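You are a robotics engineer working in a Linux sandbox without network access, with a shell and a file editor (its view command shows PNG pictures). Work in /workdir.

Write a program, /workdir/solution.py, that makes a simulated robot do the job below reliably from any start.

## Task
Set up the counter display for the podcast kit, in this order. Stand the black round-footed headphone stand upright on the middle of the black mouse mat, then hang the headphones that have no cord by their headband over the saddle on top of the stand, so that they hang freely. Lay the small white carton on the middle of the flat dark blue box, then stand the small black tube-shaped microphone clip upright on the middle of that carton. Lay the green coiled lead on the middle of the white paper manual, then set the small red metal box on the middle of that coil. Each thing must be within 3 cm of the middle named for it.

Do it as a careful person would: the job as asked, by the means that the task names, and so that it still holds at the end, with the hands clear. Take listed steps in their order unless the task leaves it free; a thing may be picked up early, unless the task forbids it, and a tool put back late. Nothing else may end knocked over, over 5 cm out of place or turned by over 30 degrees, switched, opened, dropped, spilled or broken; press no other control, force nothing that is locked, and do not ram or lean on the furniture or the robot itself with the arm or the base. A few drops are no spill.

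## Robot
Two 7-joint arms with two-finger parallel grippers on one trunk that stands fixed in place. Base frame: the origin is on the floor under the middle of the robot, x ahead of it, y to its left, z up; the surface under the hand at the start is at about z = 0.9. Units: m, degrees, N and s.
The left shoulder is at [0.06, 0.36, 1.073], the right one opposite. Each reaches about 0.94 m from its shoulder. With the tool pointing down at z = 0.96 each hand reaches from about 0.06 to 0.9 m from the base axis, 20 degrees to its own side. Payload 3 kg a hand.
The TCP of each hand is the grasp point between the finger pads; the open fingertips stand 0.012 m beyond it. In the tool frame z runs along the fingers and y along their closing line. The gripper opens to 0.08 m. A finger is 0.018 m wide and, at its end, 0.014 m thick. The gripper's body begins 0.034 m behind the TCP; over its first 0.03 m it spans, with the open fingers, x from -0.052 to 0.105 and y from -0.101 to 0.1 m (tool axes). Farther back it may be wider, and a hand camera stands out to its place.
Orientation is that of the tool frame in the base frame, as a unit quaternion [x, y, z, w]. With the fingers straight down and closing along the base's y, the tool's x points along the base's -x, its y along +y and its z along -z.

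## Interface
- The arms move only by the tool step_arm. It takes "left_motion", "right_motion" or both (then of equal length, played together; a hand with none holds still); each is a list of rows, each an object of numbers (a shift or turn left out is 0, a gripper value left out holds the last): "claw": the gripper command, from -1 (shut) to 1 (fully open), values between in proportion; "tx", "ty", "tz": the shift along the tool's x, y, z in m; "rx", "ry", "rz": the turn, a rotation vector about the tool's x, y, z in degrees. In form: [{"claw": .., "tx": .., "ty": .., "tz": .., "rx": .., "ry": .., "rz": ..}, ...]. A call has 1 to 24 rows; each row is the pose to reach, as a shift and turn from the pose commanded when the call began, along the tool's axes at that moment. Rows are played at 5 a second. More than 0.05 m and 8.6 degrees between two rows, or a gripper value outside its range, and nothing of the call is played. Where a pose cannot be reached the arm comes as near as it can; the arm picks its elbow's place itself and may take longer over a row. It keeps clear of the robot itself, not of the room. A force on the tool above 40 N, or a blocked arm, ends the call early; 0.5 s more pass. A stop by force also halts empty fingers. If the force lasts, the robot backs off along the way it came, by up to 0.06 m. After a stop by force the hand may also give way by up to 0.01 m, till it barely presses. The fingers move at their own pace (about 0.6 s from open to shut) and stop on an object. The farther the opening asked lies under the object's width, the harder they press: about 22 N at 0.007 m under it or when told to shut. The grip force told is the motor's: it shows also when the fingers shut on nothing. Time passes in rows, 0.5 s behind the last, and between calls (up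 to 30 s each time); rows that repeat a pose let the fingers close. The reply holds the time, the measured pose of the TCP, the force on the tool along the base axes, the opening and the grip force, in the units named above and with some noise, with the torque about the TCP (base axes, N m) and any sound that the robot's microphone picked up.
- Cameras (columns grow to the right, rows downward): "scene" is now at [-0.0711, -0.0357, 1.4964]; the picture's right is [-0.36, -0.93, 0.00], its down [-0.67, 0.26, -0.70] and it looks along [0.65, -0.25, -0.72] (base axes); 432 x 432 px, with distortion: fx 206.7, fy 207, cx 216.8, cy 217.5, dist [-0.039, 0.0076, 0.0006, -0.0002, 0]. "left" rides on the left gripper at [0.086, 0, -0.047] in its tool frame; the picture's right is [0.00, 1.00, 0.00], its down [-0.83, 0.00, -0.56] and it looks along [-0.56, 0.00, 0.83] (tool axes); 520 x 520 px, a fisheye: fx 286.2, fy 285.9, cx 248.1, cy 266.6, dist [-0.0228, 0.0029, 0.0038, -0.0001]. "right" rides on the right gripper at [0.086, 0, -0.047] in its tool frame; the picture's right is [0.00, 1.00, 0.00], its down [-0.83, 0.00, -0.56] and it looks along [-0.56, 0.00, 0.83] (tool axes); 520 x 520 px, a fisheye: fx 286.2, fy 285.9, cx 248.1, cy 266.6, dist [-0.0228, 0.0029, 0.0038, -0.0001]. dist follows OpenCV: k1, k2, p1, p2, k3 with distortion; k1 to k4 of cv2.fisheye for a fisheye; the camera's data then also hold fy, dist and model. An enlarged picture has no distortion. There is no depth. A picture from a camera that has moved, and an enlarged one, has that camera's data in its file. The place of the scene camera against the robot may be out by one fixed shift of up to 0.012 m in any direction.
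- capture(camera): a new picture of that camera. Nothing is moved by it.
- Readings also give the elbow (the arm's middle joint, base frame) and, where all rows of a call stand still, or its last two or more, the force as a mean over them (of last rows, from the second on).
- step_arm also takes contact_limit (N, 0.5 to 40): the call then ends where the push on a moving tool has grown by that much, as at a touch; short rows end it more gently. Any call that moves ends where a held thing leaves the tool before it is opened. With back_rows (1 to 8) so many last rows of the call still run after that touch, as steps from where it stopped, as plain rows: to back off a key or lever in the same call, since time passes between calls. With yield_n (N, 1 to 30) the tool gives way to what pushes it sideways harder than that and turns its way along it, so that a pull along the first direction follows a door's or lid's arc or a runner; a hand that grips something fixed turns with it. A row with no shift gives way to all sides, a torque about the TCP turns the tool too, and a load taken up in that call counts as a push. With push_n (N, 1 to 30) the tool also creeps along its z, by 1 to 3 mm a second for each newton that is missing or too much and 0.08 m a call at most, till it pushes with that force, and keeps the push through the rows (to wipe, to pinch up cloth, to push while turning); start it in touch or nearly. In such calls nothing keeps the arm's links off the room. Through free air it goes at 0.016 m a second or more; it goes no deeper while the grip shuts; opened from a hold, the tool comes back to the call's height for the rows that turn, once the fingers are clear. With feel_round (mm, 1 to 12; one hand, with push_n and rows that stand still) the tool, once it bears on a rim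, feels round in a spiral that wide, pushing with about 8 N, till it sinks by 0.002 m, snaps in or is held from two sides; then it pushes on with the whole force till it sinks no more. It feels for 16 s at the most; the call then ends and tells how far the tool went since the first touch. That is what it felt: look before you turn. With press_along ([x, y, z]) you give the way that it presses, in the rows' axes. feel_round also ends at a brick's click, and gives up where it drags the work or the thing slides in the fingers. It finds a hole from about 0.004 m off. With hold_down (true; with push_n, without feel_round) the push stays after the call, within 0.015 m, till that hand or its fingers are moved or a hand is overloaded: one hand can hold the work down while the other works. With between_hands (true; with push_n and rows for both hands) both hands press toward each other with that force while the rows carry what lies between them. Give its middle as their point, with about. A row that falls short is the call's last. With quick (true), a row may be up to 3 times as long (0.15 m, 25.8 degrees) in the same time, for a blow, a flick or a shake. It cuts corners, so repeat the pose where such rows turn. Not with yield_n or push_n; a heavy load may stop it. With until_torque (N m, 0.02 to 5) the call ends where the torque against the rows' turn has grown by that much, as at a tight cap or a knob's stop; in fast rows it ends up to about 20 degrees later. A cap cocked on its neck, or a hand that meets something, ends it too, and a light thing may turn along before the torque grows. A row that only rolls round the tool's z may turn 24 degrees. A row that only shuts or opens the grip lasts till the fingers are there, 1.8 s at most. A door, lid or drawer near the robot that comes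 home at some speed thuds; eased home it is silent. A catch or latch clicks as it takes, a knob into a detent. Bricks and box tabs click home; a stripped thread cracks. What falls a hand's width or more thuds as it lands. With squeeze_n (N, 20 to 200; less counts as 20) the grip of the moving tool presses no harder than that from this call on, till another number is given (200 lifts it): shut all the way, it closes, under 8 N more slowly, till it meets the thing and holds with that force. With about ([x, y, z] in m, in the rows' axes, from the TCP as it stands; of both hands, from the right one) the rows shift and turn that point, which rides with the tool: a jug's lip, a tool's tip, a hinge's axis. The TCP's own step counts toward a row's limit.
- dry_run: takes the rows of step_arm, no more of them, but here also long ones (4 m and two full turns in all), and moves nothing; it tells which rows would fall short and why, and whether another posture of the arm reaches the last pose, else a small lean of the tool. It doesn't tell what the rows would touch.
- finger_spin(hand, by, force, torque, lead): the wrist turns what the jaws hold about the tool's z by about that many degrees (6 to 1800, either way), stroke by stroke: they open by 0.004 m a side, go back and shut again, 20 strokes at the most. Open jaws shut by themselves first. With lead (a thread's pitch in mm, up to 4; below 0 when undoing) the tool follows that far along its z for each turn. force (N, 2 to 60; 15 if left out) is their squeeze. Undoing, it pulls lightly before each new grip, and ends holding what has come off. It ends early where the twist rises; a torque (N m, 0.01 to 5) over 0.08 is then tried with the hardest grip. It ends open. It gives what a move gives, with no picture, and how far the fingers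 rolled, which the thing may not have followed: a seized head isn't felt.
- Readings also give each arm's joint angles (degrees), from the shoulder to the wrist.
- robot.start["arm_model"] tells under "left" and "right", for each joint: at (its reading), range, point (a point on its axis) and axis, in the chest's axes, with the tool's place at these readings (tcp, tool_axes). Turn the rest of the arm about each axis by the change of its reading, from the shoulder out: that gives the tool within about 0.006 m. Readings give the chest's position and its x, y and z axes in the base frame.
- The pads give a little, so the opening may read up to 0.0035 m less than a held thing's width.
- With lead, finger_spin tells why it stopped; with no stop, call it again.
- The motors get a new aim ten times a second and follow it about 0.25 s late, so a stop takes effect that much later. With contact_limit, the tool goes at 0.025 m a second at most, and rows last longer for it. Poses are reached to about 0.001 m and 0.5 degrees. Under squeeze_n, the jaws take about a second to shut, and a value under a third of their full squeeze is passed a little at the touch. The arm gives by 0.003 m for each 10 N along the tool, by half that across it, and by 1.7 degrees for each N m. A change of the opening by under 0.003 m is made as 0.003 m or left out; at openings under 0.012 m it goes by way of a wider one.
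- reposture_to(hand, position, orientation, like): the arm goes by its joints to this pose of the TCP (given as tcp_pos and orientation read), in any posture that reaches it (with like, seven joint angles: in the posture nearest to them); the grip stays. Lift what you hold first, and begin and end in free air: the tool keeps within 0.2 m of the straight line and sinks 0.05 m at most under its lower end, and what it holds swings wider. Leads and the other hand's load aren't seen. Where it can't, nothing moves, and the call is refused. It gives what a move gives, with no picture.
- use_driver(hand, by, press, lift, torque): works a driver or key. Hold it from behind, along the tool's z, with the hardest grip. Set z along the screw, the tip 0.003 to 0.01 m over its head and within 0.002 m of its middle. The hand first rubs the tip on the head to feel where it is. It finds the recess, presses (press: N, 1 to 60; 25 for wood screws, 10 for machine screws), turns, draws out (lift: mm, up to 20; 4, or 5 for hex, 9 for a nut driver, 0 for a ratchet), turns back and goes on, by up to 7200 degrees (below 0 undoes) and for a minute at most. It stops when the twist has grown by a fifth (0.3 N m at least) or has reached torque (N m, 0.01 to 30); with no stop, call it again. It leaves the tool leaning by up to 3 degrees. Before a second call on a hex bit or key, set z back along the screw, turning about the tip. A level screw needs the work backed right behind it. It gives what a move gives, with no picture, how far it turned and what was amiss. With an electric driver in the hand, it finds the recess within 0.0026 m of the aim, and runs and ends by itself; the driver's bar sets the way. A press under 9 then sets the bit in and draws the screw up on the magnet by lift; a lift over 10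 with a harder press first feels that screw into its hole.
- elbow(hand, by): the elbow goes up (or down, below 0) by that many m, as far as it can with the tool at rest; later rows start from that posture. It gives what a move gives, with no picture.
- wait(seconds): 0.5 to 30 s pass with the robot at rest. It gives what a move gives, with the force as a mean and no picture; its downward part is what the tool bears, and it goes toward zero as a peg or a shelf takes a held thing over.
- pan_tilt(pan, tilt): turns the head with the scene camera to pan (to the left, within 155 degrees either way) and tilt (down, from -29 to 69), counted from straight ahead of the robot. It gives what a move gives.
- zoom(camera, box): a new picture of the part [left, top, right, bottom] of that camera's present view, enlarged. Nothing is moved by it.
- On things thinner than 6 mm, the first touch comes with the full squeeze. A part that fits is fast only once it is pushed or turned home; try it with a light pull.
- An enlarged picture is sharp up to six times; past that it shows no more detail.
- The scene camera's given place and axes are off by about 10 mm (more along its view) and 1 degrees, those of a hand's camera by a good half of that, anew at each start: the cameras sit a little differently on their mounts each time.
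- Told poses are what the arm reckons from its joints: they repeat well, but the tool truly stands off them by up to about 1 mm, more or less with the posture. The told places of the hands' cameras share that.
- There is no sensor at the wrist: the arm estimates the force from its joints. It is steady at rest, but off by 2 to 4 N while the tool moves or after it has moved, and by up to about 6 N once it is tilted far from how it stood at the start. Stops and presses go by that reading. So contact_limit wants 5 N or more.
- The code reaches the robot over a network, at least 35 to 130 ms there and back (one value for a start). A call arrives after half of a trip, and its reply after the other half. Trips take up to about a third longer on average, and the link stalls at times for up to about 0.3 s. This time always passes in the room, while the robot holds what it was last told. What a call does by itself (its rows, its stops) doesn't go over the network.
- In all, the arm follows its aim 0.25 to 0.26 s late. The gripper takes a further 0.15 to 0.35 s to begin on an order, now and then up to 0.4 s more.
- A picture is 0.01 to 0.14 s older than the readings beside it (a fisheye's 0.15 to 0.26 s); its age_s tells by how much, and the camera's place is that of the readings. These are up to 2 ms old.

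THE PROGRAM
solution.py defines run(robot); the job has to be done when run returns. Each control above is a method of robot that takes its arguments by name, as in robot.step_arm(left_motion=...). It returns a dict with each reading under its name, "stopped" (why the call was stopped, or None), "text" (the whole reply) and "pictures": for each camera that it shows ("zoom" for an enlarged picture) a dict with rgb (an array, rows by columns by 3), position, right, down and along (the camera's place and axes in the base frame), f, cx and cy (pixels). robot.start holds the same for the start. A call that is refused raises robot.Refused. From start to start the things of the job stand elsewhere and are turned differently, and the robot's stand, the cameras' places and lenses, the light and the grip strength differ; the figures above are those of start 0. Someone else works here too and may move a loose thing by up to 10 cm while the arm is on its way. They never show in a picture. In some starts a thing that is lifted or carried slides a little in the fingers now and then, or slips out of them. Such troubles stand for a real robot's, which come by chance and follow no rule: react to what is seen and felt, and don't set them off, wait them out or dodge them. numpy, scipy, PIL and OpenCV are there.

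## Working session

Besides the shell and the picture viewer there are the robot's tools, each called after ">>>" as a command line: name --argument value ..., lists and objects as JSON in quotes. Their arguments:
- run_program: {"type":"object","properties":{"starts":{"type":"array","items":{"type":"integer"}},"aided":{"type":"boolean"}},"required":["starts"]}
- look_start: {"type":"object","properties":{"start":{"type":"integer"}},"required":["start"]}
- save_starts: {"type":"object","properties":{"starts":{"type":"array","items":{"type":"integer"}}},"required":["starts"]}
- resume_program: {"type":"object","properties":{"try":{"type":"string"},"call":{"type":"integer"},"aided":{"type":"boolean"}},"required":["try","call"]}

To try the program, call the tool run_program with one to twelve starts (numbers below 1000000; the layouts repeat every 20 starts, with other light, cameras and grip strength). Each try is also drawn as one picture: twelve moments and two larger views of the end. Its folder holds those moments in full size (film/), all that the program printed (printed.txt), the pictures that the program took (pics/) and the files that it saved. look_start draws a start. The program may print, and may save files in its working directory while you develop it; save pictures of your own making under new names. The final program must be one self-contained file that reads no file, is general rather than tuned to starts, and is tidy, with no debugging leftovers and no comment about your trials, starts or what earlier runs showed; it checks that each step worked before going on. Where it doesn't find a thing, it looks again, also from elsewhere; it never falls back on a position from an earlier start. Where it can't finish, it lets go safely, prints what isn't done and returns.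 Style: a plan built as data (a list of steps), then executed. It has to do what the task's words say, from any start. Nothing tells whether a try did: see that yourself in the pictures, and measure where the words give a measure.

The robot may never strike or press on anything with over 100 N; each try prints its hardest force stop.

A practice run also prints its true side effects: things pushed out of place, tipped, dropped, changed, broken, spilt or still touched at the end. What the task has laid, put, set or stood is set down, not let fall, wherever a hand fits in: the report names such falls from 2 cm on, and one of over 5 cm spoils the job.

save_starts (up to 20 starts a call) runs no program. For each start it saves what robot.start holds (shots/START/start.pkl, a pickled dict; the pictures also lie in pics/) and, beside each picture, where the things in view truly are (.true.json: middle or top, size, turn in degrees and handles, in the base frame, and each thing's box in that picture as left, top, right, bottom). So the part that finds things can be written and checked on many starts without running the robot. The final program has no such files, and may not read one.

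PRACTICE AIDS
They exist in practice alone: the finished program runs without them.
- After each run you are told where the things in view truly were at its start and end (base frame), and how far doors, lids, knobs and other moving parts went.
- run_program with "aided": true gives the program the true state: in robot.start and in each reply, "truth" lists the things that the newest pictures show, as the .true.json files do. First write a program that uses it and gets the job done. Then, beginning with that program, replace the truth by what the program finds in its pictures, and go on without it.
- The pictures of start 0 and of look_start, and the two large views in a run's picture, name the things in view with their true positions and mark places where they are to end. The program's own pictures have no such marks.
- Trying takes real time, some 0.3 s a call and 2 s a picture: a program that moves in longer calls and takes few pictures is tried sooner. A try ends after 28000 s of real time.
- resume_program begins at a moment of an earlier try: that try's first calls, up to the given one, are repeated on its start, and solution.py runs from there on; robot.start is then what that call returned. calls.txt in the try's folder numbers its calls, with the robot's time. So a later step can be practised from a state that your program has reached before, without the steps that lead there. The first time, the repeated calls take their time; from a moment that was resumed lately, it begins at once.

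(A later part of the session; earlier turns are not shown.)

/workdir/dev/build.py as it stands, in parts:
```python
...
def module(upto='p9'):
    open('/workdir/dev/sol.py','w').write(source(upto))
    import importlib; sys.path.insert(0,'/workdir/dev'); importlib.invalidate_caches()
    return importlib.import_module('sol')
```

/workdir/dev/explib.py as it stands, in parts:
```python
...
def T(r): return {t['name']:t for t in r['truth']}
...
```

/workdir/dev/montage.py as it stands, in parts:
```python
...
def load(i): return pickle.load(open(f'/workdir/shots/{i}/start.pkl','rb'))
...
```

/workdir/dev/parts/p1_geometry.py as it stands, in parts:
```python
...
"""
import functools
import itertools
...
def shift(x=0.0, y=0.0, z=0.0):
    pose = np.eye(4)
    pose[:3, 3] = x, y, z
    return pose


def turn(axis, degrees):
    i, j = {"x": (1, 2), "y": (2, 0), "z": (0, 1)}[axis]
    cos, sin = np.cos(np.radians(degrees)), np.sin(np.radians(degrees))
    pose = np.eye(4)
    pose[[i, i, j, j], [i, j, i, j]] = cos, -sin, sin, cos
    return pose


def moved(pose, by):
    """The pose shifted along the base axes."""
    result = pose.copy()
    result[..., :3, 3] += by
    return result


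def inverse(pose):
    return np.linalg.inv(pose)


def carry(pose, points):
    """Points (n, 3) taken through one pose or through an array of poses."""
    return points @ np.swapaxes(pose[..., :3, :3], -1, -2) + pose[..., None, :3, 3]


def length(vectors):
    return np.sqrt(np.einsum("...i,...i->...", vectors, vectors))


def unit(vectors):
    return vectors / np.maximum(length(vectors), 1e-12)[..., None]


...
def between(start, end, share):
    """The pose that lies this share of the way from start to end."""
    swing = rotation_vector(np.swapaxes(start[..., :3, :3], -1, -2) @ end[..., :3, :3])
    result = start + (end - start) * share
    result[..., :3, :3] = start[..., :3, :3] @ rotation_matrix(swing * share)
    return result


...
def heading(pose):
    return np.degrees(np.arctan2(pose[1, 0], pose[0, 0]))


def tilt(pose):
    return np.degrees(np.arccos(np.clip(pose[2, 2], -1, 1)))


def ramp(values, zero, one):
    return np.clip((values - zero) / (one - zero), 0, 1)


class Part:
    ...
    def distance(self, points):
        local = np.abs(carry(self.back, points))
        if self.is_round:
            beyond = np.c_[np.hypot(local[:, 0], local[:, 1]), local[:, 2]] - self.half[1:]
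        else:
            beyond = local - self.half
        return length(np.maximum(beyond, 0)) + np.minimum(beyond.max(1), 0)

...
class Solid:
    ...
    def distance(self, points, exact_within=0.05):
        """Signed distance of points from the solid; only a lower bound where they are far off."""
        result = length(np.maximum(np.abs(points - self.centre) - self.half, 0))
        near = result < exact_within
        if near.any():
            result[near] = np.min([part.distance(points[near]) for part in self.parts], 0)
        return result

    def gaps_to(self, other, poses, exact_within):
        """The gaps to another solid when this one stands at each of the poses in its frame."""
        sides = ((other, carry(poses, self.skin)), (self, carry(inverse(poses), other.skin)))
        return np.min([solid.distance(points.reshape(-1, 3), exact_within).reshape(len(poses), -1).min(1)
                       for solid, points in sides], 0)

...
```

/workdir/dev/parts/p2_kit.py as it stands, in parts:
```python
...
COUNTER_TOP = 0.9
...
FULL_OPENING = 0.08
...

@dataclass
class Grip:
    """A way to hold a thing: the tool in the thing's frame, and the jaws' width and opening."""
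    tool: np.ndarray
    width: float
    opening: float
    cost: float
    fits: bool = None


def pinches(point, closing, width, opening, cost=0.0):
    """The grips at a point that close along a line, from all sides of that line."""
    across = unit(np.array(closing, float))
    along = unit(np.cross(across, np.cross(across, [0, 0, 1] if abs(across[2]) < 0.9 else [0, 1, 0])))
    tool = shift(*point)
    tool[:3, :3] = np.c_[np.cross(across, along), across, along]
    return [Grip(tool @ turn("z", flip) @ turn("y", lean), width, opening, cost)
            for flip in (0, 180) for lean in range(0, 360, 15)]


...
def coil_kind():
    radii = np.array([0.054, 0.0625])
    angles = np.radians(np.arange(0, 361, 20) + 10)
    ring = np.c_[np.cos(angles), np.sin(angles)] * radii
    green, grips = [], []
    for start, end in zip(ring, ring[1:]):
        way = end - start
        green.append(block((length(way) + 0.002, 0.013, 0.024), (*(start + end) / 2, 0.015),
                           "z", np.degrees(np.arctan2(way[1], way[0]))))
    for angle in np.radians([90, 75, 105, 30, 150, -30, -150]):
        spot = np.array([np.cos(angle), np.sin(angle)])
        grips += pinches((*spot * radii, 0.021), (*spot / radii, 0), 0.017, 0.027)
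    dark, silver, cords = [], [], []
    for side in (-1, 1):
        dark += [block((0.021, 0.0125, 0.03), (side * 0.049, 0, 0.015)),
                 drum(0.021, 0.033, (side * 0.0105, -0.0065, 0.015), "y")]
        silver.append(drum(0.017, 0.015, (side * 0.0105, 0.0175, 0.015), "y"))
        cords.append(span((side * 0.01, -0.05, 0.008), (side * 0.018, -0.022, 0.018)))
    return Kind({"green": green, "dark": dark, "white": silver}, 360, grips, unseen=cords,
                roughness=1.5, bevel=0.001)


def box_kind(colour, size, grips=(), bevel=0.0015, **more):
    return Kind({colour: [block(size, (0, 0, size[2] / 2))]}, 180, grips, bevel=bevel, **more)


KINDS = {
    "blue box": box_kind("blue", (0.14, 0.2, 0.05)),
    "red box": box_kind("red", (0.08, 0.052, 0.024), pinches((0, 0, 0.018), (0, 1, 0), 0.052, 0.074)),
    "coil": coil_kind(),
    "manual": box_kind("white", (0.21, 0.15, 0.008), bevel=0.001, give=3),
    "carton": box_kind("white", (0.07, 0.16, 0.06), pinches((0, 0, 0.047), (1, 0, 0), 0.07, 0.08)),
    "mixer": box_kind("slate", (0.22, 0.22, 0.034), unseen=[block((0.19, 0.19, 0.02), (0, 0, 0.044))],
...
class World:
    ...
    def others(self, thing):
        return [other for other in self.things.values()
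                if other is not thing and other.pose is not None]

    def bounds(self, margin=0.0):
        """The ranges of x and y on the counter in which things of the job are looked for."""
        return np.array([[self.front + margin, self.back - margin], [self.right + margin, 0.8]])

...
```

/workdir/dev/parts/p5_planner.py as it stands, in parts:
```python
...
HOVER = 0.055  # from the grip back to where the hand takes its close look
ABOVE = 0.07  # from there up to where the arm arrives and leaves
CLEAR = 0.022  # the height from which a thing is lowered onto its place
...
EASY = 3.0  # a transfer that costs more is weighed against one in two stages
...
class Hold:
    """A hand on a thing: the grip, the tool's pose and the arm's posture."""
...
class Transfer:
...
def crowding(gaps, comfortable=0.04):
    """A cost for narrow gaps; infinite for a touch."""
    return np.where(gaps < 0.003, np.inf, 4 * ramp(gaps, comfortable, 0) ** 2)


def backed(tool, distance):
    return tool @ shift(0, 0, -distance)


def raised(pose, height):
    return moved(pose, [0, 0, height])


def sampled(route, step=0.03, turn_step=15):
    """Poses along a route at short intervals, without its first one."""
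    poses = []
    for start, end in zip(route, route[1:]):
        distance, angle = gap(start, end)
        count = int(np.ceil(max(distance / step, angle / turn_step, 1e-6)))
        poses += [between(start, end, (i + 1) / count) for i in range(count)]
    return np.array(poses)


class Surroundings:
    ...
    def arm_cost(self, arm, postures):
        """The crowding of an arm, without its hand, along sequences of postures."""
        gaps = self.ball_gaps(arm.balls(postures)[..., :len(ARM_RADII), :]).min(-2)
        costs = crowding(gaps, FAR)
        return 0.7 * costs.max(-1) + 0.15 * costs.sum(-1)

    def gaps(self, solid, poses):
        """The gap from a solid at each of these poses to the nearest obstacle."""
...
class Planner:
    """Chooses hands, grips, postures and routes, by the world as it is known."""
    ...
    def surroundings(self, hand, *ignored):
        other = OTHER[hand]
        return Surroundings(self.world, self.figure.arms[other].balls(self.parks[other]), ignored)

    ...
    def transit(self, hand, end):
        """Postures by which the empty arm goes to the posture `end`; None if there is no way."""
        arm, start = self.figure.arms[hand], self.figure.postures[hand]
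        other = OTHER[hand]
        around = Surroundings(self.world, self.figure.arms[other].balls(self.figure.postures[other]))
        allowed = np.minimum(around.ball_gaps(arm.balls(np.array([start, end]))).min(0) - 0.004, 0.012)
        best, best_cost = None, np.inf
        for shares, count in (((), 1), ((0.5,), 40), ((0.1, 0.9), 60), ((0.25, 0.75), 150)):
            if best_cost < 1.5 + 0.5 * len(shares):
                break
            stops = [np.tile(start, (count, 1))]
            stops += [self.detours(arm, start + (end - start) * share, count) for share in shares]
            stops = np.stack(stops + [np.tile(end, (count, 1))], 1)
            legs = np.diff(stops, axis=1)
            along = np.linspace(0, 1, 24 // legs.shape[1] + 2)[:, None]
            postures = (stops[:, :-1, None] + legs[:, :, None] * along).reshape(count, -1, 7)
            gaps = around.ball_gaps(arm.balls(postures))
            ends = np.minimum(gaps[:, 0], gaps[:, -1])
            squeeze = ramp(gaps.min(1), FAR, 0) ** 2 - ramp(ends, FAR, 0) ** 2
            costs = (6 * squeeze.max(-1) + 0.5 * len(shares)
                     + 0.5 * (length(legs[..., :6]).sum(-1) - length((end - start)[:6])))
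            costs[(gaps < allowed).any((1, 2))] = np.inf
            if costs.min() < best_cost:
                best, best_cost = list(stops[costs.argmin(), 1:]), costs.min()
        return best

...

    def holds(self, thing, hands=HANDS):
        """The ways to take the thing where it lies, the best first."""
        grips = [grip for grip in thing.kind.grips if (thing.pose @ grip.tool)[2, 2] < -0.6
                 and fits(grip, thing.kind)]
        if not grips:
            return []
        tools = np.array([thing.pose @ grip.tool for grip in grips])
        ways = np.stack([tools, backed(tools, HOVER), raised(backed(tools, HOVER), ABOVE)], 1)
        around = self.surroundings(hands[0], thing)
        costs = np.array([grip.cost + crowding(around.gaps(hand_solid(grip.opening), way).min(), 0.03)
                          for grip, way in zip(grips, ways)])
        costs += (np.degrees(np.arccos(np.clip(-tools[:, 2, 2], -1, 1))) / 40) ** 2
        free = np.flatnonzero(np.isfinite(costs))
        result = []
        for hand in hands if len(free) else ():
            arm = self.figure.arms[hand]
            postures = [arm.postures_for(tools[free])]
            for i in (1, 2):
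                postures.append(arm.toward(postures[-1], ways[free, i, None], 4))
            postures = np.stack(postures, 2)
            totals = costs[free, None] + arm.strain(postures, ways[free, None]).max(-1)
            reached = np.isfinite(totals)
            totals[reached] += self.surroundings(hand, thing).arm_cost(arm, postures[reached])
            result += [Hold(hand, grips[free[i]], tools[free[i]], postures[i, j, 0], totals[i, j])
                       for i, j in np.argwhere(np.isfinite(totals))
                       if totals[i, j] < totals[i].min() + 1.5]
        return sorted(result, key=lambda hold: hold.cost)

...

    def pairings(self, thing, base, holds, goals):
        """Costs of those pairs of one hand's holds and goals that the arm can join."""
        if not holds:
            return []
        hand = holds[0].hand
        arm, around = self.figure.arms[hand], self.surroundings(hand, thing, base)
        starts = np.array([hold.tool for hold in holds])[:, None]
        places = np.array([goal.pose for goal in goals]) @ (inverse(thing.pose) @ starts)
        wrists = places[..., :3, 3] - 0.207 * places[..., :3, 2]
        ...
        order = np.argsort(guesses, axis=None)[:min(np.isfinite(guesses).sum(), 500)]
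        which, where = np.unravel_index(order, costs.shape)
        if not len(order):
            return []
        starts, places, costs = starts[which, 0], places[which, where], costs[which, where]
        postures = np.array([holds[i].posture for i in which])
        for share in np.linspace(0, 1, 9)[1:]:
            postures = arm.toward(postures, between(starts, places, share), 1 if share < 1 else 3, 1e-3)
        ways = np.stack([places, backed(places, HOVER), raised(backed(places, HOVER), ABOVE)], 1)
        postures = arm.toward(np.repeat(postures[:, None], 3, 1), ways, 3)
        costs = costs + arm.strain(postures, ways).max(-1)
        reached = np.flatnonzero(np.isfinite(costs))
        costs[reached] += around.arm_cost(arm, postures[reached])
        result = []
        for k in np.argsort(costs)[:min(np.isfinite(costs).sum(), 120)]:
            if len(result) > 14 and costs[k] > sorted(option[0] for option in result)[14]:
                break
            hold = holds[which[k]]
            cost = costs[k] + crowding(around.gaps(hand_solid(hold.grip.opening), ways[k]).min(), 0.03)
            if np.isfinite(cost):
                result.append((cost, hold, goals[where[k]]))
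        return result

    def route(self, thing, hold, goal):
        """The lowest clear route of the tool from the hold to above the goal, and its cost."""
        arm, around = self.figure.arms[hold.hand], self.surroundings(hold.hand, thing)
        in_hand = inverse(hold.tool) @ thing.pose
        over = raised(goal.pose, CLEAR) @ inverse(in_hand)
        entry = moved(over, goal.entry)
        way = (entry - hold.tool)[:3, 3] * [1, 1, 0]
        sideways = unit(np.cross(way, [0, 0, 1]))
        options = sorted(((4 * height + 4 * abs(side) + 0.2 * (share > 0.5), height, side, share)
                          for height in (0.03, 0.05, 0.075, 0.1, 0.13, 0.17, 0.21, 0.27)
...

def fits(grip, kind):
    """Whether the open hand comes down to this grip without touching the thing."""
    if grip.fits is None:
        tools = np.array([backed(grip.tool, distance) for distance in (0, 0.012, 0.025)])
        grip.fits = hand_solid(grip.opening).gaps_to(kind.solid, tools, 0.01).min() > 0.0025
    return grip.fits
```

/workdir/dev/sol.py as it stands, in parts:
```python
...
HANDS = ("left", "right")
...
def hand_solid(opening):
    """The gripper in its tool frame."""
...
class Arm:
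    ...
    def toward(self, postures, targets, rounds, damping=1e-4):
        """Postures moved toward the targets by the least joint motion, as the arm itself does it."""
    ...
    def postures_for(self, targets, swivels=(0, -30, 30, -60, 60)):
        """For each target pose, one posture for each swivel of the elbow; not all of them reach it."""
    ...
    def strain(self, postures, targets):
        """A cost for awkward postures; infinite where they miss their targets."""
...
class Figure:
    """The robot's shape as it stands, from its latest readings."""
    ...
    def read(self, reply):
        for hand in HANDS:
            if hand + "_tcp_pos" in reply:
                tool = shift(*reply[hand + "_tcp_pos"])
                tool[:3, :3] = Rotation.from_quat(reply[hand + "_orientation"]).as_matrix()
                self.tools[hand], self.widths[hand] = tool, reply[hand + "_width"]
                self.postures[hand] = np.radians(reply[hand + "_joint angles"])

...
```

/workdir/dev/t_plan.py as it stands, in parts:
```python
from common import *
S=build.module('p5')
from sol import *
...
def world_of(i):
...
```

View /workdir/view/a.png

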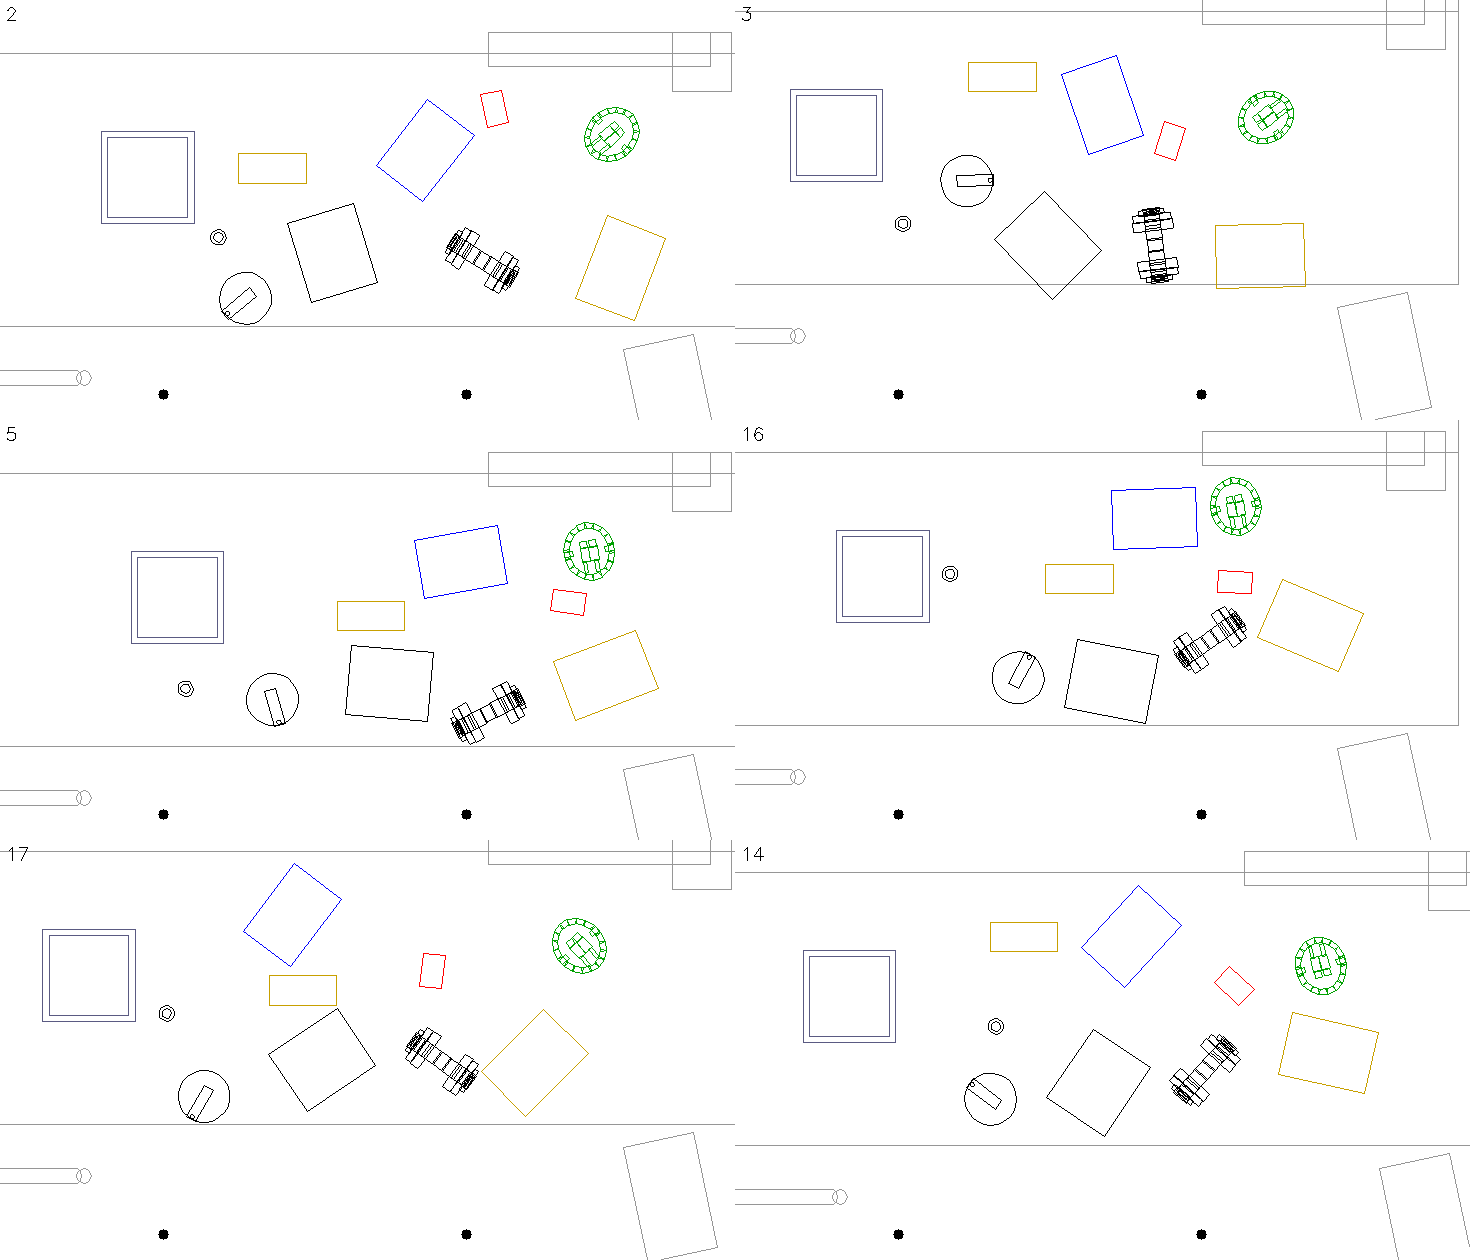

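```bash
cd /workdir; python - <<'E'
p='dev/parts/p2_kit.py'
s=open(p).read()
s=s.replace('''def pinches(point, closing, width, opening, cost=0.0):
    """The grips at a point that close along a line, from all sides of that line."""''','''def pinches(point, closing, width, opening, cost=0.0, cants=(0,)):
    """The grips at a point that close along a line (or canted against it), from all sides of it."""''')
s=s.replace('''    return [Grip(tool @ turn("z", flip) @ turn("y", lean), width, opening, cost)
            for flip in (0, 180) for lean in range(0, 360, 15)]''','''    return [Grip(tool @ turn("z", flip) @ turn("y", lean) @ turn("x", cant), width, opening,
                 cost + abs(cant) / 6)
            for flip in (0, 180) for lean in range(0, 360, 15) for cant in cants]''')
s=s.replace('''    for angle in np.radians([90, 75, 105, 30, 150, -30, -150]):
        spot = np.array([np.cos(angle), np.sin(angle)])
        grips += pinches((*spot * radii, 0.021), (*spot / radii, 0), 0.017, 0.027)''','''    for degrees, cost in ((90, 0), (75, 0.2), (105, 0.2), (25, 1), (155, 1), (-28, 1), (-152, 1)):
        spot = turn("z", degrees)[:2, 0]
        grips += pinches((*spot * radii, 0.022), (*spot / radii, 0), 0.017, 0.025, cost, (0, -10, 10))''')
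s=s.replace('''KINDS = {
    "blue box": box_kind("blue", (0.14, 0.2, 0.05)),
    "red box": box_kind("red", (0.08, 0.052, 0.024), pinches((0, 0, 0.018), (0, 1, 0), 0.052, 0.074)),''','''def red_box_kind():
    grips = [grip for x, z, cost in ((0, 0.018, 0), (0, 0.025, 0.6), (-0.018, 0.021, 1), (0.018, 0.021, 1))
             for grip in pinches((x, 0, z), (0, 1, 0), 0.052, 0.072, cost, (0, -10, 10))]
    return box_kind("red", (0.08, 0.052, 0.024), grips)


def carton_kind():
    grips = [grip for y, cost in ((0, 0), (-0.015, 0.8), (0.015, 0.8))
             for grip in pinches((0, y, 0.047), (1, 0, 0), 0.07, FULL_OPENING, cost, (0, -8, 8))]
    return box_kind("white", (0.07, 0.16, 0.06), grips)


KINDS = {
    "blue box": box_kind("blue", (0.14, 0.2, 0.05)),
    "red box": red_box_kind(),''')
s=s.replace('''box_kind("white", (0.07, 0.16, 0.06), pinches((0, 0, 0.047), (1, 0, 0), 0.07, 0.08)),''','carton_kind(),')
open(p,'w').write(s)

p='dev/parts/p5_planner.py'
s=open(p).read()
s=s.replace('''@dataclass
class Goal:''','''@dataclass
class Step:
    """One thing onto the middle of another.

    height: of the thing's underside over its base's; turns: the turns against the base in which
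    it may rest; entry: the level offset, in the base's axes, from which it has to come in;
    crosswise: the cost of resting across the base.
    """
    words: str
    thing: str
    base: str
    height: float
    turns: tuple = tuple(range(0, 360, 30))
    entry: tuple = (0, 0, 0)
    crosswise: float = 0.0


@dataclass
class Goal:''')
a=s.index('    def holds(self'); b=s.index('        free = np.flatnonzero')
s=s[:a]+'''    @contextlib.contextmanager
    def imagining(self, poses):
        """Has things stand at these poses for the time being."""
        real = {thing: thing.pose for thing in poses}
        try:
            for thing, pose in poses.items():
                thing.pose = pose
            yield
        finally:
            for thing, pose in real.items():
                thing.pose = pose

    def goals(self, step, later=()):
        """The poses in which the step may end, the best first, with an eye to the later steps."""
        thing, base = self.world.things[step.thing], self.world.things[step.base]
        around, entry = self.surroundings("left", thing, base), base.pose[:3, :3] @ step.entry
        goals = []
        for yaw in step.turns:
            pose = base.pose @ shift(0, 0, step.height) @ turn("z", yaw)
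            poses = np.array([raised(pose, 0.006), moved(raised(pose, CLEAR), entry)])
            cost = (min(crowding(around.gaps(thing.kind.solid, poses).min(), 0.025), 20)
                    + step.crosswise * np.sin(np.radians(yaw)) ** 2
                    - 4 * unit(thing.pose[:3, 3] - pose[:3, 3]) @ entry + 4 * length(entry))
            with self.imagining({thing: pose}):
                goals.append(Goal(pose, entry, cost + self.hindrance(thing, later)))
        return sorted(goals, key=lambda goal: goal.cost)

    def hindrance(self, thing, later):
        """How much the thing, where it stands, is in the way of the later steps."""
        cost, stacked = 0.0, {}
        if later and later[0].base == thing.name:
            goal = self.goals(later[0])[0]
            cost, stacked, later = goal.cost, {self.world.things[later[0].thing]: goal.pose}, later[1:]
        with self.imagining(stacked):
            for other in (self.world.things[step.thing] for step in later):
                if length((other.pose - thing.pose)[:2, 3]) < 0.28:
                    cost += self.grips(other, enough=1)[2].min(initial=6)
        return cost

    def grips(self, thing, enough=40):
        """Grips on the thing where it lies, the tool's ways to them, and their costs."""
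        options = []
        for grip in thing.kind.grips:
            lean = 180 - tilt(thing.pose @ grip.tool)
            if lean < 53:
                options.append((grip.cost + (lean / 40) ** 2, grip))
        around, grips, ways, costs = self.surroundings("left", thing), [], [], []
        for cost, grip in sorted(options, key=lambda option: option[0]):
            if len(costs) >= enough and cost > sorted(costs)[enough - 1] + (enough > 1):
                break
            if fits(grip, thing.kind):
                way = way_to(thing.pose @ grip.tool)
                cost += crowding(around.gaps(hand_solid(grip.opening), way).min(), 0.03)
                if np.isfinite(cost):
                    grips.append(grip), ways.append(way), costs.append(cost)
        return grips, np.array(ways), np.array(costs)

    def holds(self, thing, hands=HANDS):
        """The ways to take the thing where it lies, the best first."""
        grips, ways, costs = self.grips(thing)
        result = []
        for hand in hands if grips else ():
            arm = self.figure.arms[hand]
            postures = [arm.postures_for(ways[:, 0])]
            for i in (1, 2):
                postures.append(arm.toward(postures[-1], ways[:, i, None], 4))
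            postures = np.stack(postures, 2)
            totals = costs[:, None] + arm.strain(postures, ways[:, None]).max(-1)
            reached = np.isfinite(totals)
            totals[reached] += self.surroundings(hand, thing).arm_cost(arm, postures[reached])
            result += [Hold(hand, grips[i], ways[i, 0], postures[i, j, 0], totals[i, j])
                       for i, j in np.argwhere(np.isfinite(totals))
                       if totals[i, j] < totals[i].min() + 1.5]
        return sorted(result, key=lambda hold: hold.cost)

    def transfer(self, thing, base, goals, holds=None):
        """The best way to bring the thing to one of the goals on its base; None if there is none."""
        holds = self.holds(thing) if holds is None else holds
        options = []
        for hand in HANDS:
            options += self.pairings(thing, base, [hold for hold in holds if hold.hand == hand], goals)
        best = None
        for cost, hold, goal in sorted(options, key=lambda option: option[0])[:10]:
            route, extra = self.route(thing, hold, goal, best.cost - cost - 0.3 if best else 12)
            if route:
                best = Transfer(hold, goal, route, cost + extra)
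        return best

    def staging(self, step, then=None):
        """The best transfer to a free spot from which the step can be done, now or with things
        standing as they will `then`. Its cost is that of both stages."""
        thing, base = self.world.things[step.thing], self.world.things[step.base]
        holds, goals = self.holds(thing), []
        for spot in self.spots(thing, base, holds, then or {}) if holds else ():
            for yaw in (0, 90)[:1 + (thing.kind.symmetry > 1)]:
                pose = shift(*spot) @ turn("z", heading(thing.pose) + yaw)
                with self.imagining({**(then or {}), thing: pose}):
                    second = self.transfer(thing, base, self.goals(step))
                if second:
                    goals += [Goal(pose @ turn("z", spin), cost=second.cost)
                              for spin in range(0, 360, max(thing.kind.symmetry, 30))]
            if len({goal.cost for goal in goals if goal.cost < 1.5}) >= 2:
                break
        return self.transfer(thing, None, goals, holds) if goals else None

    def spots(self, thing, base, holds, then, count=5):
        """Free spots on the counter that lie well between the thing and its base."""
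        xs, ys = (np.arange(low, high, 0.025) for low, high in self.world.bounds(0.11))
        spots = np.stack(np.meshgrid(xs, ys, [COUNTER_TOP]), -1).reshape(-1, 3)
        costs = length(spots - thing.pose[:3, 3]) + length(spots - base.pose[:3, 3]) / 2
        needed = length(thing.kind.solid.half[:2])
        for other in self.world.others(thing):
            for pose in (other.pose, then.get(other, other.pose)):
                room = cdist(spots[:, :2], carry(pose, other.kind.solid.skin)[:, :2]).min(1)
                room[other.kind.solid.distance(carry(inverse(pose), spots)) < 0.02] = 0
                costs += np.where(room < needed + 0.015, np.inf,
                                  ramp(room, needed + 0.04 + 0.8 * other.kind.height, needed))
        shoulders = {hand: arm.points[0, :2] for hand, arm in self.figure.arms.items()}
        stretch = {hand: 3 * ramp(length(spots[:, :2] - shoulder), 0.68, 0.85)
                   + ramp(length(spots[:, :2] - shoulder), 0.4, 0.25) for hand, shoulder in shoulders.items()}
        nearer = min(HANDS, key=lambda hand: length(base.pose[:2, 3] - shoulders[hand]))
        costs += stretch[holds[0].hand] + stretch[nearer]
        for _ in range(count):
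            if np.isfinite(costs.min()):
                spot = spots[costs.argmin()]
                costs[length(spots - spot) < 0.08] = np.inf
                yield spot

    def early_move(self, steps):
        """A later step's thing that the steps before it would hem in, and a transfer that frees it."""
        then = {}
        for i, step in enumerate(steps):
            thing = self.world.things[step.thing]
            with self.imagining(then):
                holds = self.holds(thing) if i else []
                goal = self.goals(step, steps[i + 1:])[0]
            cost_then = holds[0].cost if holds else np.inf
            if i and cost_then > EASY:
                holds = self.holds(thing)
                transfer = self.staging(step, then) if holds and holds[0].cost < cost_then - 2 else None
                if transfer:
                    return thing, transfer
            then[thing] = goal.pose
        return None

'''+s[s.index('    def pairings('):]
s=s.replace('''        ways = np.stack([places, backed(places, HOVER), raised(backed(places, HOVER), ABOVE)], 1)
''','''        ways = way_to(places)
''')
s=s.replace('''            if len(result) > 14 and costs[k] > sorted(option[0] for option in result)[14]:
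                break
            hold = holds[which[k]]
            cost = costs[k] + crowding(around.gaps(hand_solid(hold.grip.opening), ways[k]).min(), 0.03)
            if np.isfinite(cost):
                result.append((cost, hold, goals[where[k]]))''','''            if len(result) >= 10 and costs[k] > sorted(option[0] for option in result)[9]:
                break
            hold = holds[which[k]]
            solid = hand_solid(hold.grip.opening)
            cost = costs[k] + crowding(around.gaps(solid, ways[k]).min(), 0.03)
            if base and solid.gaps_to(base.kind.solid, inverse(base.pose) @ raised(ways[k], 0.008), 0.01).min() < 0:
                continue
            if np.isfinite(cost):
                result.append((cost, hold, goals[where[k]]))''')
s=s.replace('''    def route(self, thing, hold, goal):
        """The lowest clear route of the tool from the hold to above the goal, and its cost."""''','''    def route(self, thing, hold, goal, bound):
        """The lowest clear route of the tool from the hold to the goal's entry, and its cost,
        if there is one that costs less than the bound."""''')
a=s.index('        best, best_cost = None, np.inf\n        for cost, height, side, share'); b=s.index('def fits(')
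s=s[:a]+'''
        def narrowness(tools):
            cost = crowding(around.gaps(thing.kind.solid, tools @ in_hand).min(), 0.03)
            if np.isfinite(cost):
                cost += 0.5 * crowding(around.gaps(hand_solid(hold.grip.width), tools).min())
            return cost

        best, least = None, narrowness(entry[None])
        for cost, height, side, share in options:
            if cost + least > bound - (0.2 if best else 0):
                break
            lifted = raised(hold.tool, height)
            end = raised(entry, max(lifted[2, 3] - entry[2, 3], 0))
            middle = moved(between(lifted, end, share), side * sideways)
            middle[2, 3] = lifted[2, 3] if share == 0.5 else end[2, 3]
            tools = sampled([lifted, lifted, middle, end, entry])
            if cost + narrowness(tools[2::4]) > bound:
                continue
            cost += narrowness(tools)
            if cost < bound:
                postures = [hold.posture]
                for tool in tools:
                    postures.append(arm.toward(postures[-1], tool, 2))
                postures = np.array(postures[1:])
                cost += 0.5 * (arm.strain(postures, tools).max() + around.arm_cost(arm, postures))
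            if cost < bound:
                best, bound = [lifted, middle, end, entry], cost
        return best, bound


'''+s[b:]
s=s.replace('''def sampled(route''','''def way_to(tools):
    """For tool poses at a grip: that pose, the one of the close look, and the one above it."""
    hovering = backed(tools, HOVER)
    return np.stack([tools, hovering, raised(hovering, ABOVE)], -3)


def sampled(route''')
open(p,'w').write(s)
E
sed -i 's/^import functools/import contextlib\nimport functools/' dev/parts/p1_geometry.py
cat > dev/parts/p7_plan.py <<'E'
# ------------------------------------------------------------------------------------------------
# The job
# ------------------------------------------------------------------------------------------------

PLAN = [
    Step("stand the headphone stand on the mouse mat", "stand", "mat", height=0.003),
    Step("hang the headphones over the stand's saddle", "headphones", "stand", height=0.022,
         turns=(0, 180), entry=(0, -0.075, 0)),
    Step("lay the carton on the blue box", "carton", "blue box", height=0.05, crosswise=0.6),
    Step("stand the microphone clip on the carton", "clip", "carton", height=0.06),
    Step("lay the coiled lead on the manual", "coil", "manual", height=0.008),
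    Step("set the red box on the coil", "red box", "coil", height=0.028, turns=(0, 180)),
]
E
cd dev; python - <<'E'
s=open('t_plan.py').read()
s=s.replace("build.module('p5')","build.module('p7')")
s=s[:s.index("STEPS=")]+'''
def desc(T): return '%s %.1f/%.1f l%d h%d'%(T.hold.hand[0],T.hold.cost,T.cost,180-tilt(T.hold.tool),100*(T.route[0][2,3]-T.hold.tool[2,3])+.5)
def simulate(W,F):
    P=Planner(W,F); line=''; ok=True
    for k,st in enumerate(PLAN):
        th,ba=W.things[st.thing],W.things[st.base]; t0=time.time(); line+=' | '+st.thing[:4]
        for _ in range(2):
            e=P.early_move(PLAN[k:]) if k<3 else None
            if not e: break
            line+=' EARLY %s %s'%(e[0].name,desc(e[1])); e[0].pose=e[1].goal.pose
        t1=time.time()
        goals=P.goals(st,PLAN[k+1:]); T=P.transfer(th,ba,goals); c=T.cost-goals[0].cost if T else np.inf
        if c>EASY:
            R=P.staging(st)
            if R and R.cost+1<c:
                line+=' RELAY(%.1f) %s'%(c,desc(R)); th.pose=R.goal.pose
                goals=P.goals(st,PLAN[k+1:]); T=P.transfer(th,ba,goals)
        if T is None: line+=' NONE!!'; th.pose=goals[0].pose; ok=False
        else: line+=' '+desc(T); th.pose=T.goal.pose
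        line+=' %.0f+%.0fs'%(t1-t0,time.time()-t1)
    return ok,line
if __name__=='__main__':
  for i in [int(a) for a in sys.argv[1:]] or range(20):
    print(i,simulate(world_of(i),Figure(load(i)))[1],flush=True)
'''
open('t_plan.py','w').write(s)
E
export OMP_NUM_THREADS=1 OPENBLAS_NUM_THREADS=1; python t_plan.py 0 1 2 3 4 5 6 7 8 9 > /tmp/a.txt 2>&1 & sleep 2; python t_plan.py 10 11 12 13 14 15 16 17 18 19 > /tmp/b.txt 2>&1; wait; cat /tmp/a.txt /tmp/b.txt
```

```text
0  | stan r 0.0/0.8 l0 h3 3+0s | head RELAY(3.1) r 0.0/1.6 l0 h10 r 0.0/1.1 l0 h7 2+17s | cart r 0.0/0.6 l0 h3 1+1s | clip r 0.1/0.8 l0 h3 0+1s | coil r 0.0/0.2 l0 h5 0+0s | red  r 0.0/1.0 l0 h3 0+0s
1  | stan l 0.0/0.2 l0 h3 1+0s | head r 0.0/0.6 l0 h3 1+0s | cart l 0.0/1.2 l0 h3 1+0s | clip l 0.2/1.1 l14 h3 0+1s | coil r 0.8/1.5 l14 h3 0+0s | red  r 0.4/1.3 l0 h3 0+0s
2  | stan l 0.0/0.2 l0 h3 5+1s | head r 0.0/0.6 l0 h3 5+0s | cart r 0.0/3.7 l0 h3 5+3s | clip r 0.0/3.4 l0 h3 0+3s | coil r 0.2/0.3 l0 h3 0+0s | red  r 4.6/6.0 l0 h10 0+2s
3  | stan l 0.0/0.8 l0 h3 5+0s | head RELAY(inf) l 0.2/1.4 l14 h7 l 0.0/0.6 l0 h3 5+12s | cart l 1.1/6.1 l14 h3 6+3s | clip r 0.1/4.4 l14 h3 0+4s | coil r 0.1/0.4 l14 h3 0+0s | red  r 3.8/4.8 l0 h5 0+2s
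4  | stan l 0.0/0.4 l0 h3 1+0s | head r 0.0/1.1 l0 h3 1+0s | cart l 0.0/0.8 l0 h3 1+1s | clip l 0.0/0.5 l0 h3 0+1s | coil r 0.1/1.0 l14 h3 0+0s | red  r 0.2/1.7 l14 h3 0+0s
5  | stan l 0.0/2.7 l0 h3 4+2s | head r 0.2/2.7 l14 h3 3+0s | cart r 2.9/5.7 l16 h7 3+2s | clip r 0.2/2.5 l14 h3 0+1s | coil r 0.2/0.7 l14 h5 0+0s | red  r 0.0/0.9 l0 h3 0+0s
6  | stan l 0.0/0.4 l0 h3 2+0s | head r 0.1/0.8 l0 h3 2+0s | cart r 0.0/2.0 l0 h7 2+1s | clip r 0.1/2.0 l14 h3 0+1s | coil r 0.2/0.4 l0 h3 0+0s | red  r 1.4/2.3 l14 h3 0+0s
7  | stan r 0.0/0.4 l0 h3 2+0s | head r 0.0/0.7 l0 h3 2+0s | cart r 0.0/2.2 l0 h3 2+1s | clip r 0.1/3.0 l0 h13 0+3s | coil r 0.0/0.2 l0 h3 0+0s | red  r 1.5/2.7 l30 h3 0+0s
8  | stan l 0.0/0.9 l0 h3 2+0s | head r 0.0/1.0 l0 h3 1+0s | cart r 0.0/1.3 l0 h5 1+1s | clip RELAY(3.2) l 0.1/1.0 l14 h3 r 0.1/1.3 l14 h3 0+4s | coil r 0.0/0.1 l0 h3 0+0s | red  r 0.7/1.8 l14 h3 0+0s
9  | stan l 0.0/0.4 l0 h3 1+0s | head r 0.0/0.6 l0 h3 1+0s | cart r 0.3/1.0 l0 h3 1+0s | clip r 0.1/0.5 l0 h3 0+0s | coil r 0.0/0.1 l0 h3 0+0s | red  r 0.1/1.2 l14 h3 0+0s
10  | stan l 0.0/0.8 l0 h3 2+0s | head r 0.0/3.1 l0 h7 1+5s | cart l 0.2/1.4 l14 h3 1+0s | clip r 0.6/1.3 l30 h3 0+1s | coil r 0.0/0.1 l0 h3 0+0s | red  r 0.0/1.0 l0 h3 0+0s
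11  | stan l 0.0/0.6 l0 h7 2+0s | head r 0.0/0.8 l0 h3 2+0s | cart RELAY(inf) l 0.0/1.9 l0 h13 r 0.3/1.8 l14 h3 2+3s | clip r 0.1/2.8 l14 h17 0+4s | coil r 0.0/0.1 l0 h3 0+0s | red  r 0.8/2.0 l0 h3 0+0s
12  | stan l 0.0/0.7 l0 h3 1+0s | head r 0.0/0.8 l0 h3 1+0s | cart r 1.4/2.1 l14 h5 1+0s | clip l 1.8/2.6 l45 h3 0+0s | coil r 0.0/0.2 l0 h3 0+0s | red  r 0.0/1.1 l0 h3 0+0s
13  | stan l 0.0/0.6 l0 h3 1+0s | head r 0.0/0.5 l0 h3 1+0s | cart l 0.0/0.9 l0 h3 1+1s | clip l 0.3/1.0 l14 h3 0+1s | coil r 0.0/0.3 l0 h3 0+0s | red  r 0.1/1.3 l0 h3 0+1s
14  | stan l 0.0/0.2 l0 h3 1+0s | head r 0.0/0.5 l0 h3 1+0s | cart RELAY(4.8) l 0.1/2.1 l0 h10 r 0.0/0.9 l0 h10 1+2s | clip r 0.1/0.6 l14 h3 0+1s | coil r 0.0/0.1 l0 h3 0+0s | red  r 0.0/1.1 l0 h3 0+0s
15  | stan l 0.0/0.3 l0 h3 1+0s | head l 0.0/0.6 l0 h3 1+0s | cart r 1.1/1.6 l14 h3 1+0s | clip r 0.6/2.4 l30 h10 0+4s | coil r 0.0/0.1 l0 h3 0+0s | red  r 0.1/1.4 l0 h3 0+1s
16  | stan l 0.0/0.7 l0 h3 5+0s | head r 0.0/0.6 l0 h3 4+0s | cart r 0.0/6.6 l0 h7 4+1s | clip r 0.7/7.4 l30 h3 0+2s | coil NONE!! 0+0s | red  r 0.0/0.8 l0 h3 0+1s
17  | stan EARLY carton l 0.9/2.5 l0 h7 l 0.0/0.3 l0 h3 7+0s | head r 0.0/0.6 l0 h3 1+0s | cart l 0.1/0.7 l14 h3 1+0s | clip r 0.6/1.2 l30 h3 0+0s | coil r 0.0/0.1 l0 h3 0+0s | red  r 0.0/0.9 l0 h3 0+0s
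18  | stan r 0.0/0.3 l0 h3 1+0s | head r 0.1/0.6 l0 h3 1+0s | cart r 0.5/1.4 l14 h7 1+0s | clip r 0.0/0.4 l0 h3 0+0s | coil r 0.2/0.5 l0 h5 0+0s | red  r 0.0/1.0 l0 h3 0+0s
19  | stan r 0.0/0.2 l0 h3 1+0s | head r 0.0/0.7 l0 h3 1+0s | cart r 0.0/0.7 l0 h7 1+0s | clip r 0.1/0.5 l0 h3 0+0s | coil r 0.0/0.2 l0 h3 0+0s | red  r 0.0/0.8 l0 h3 0+0s
```

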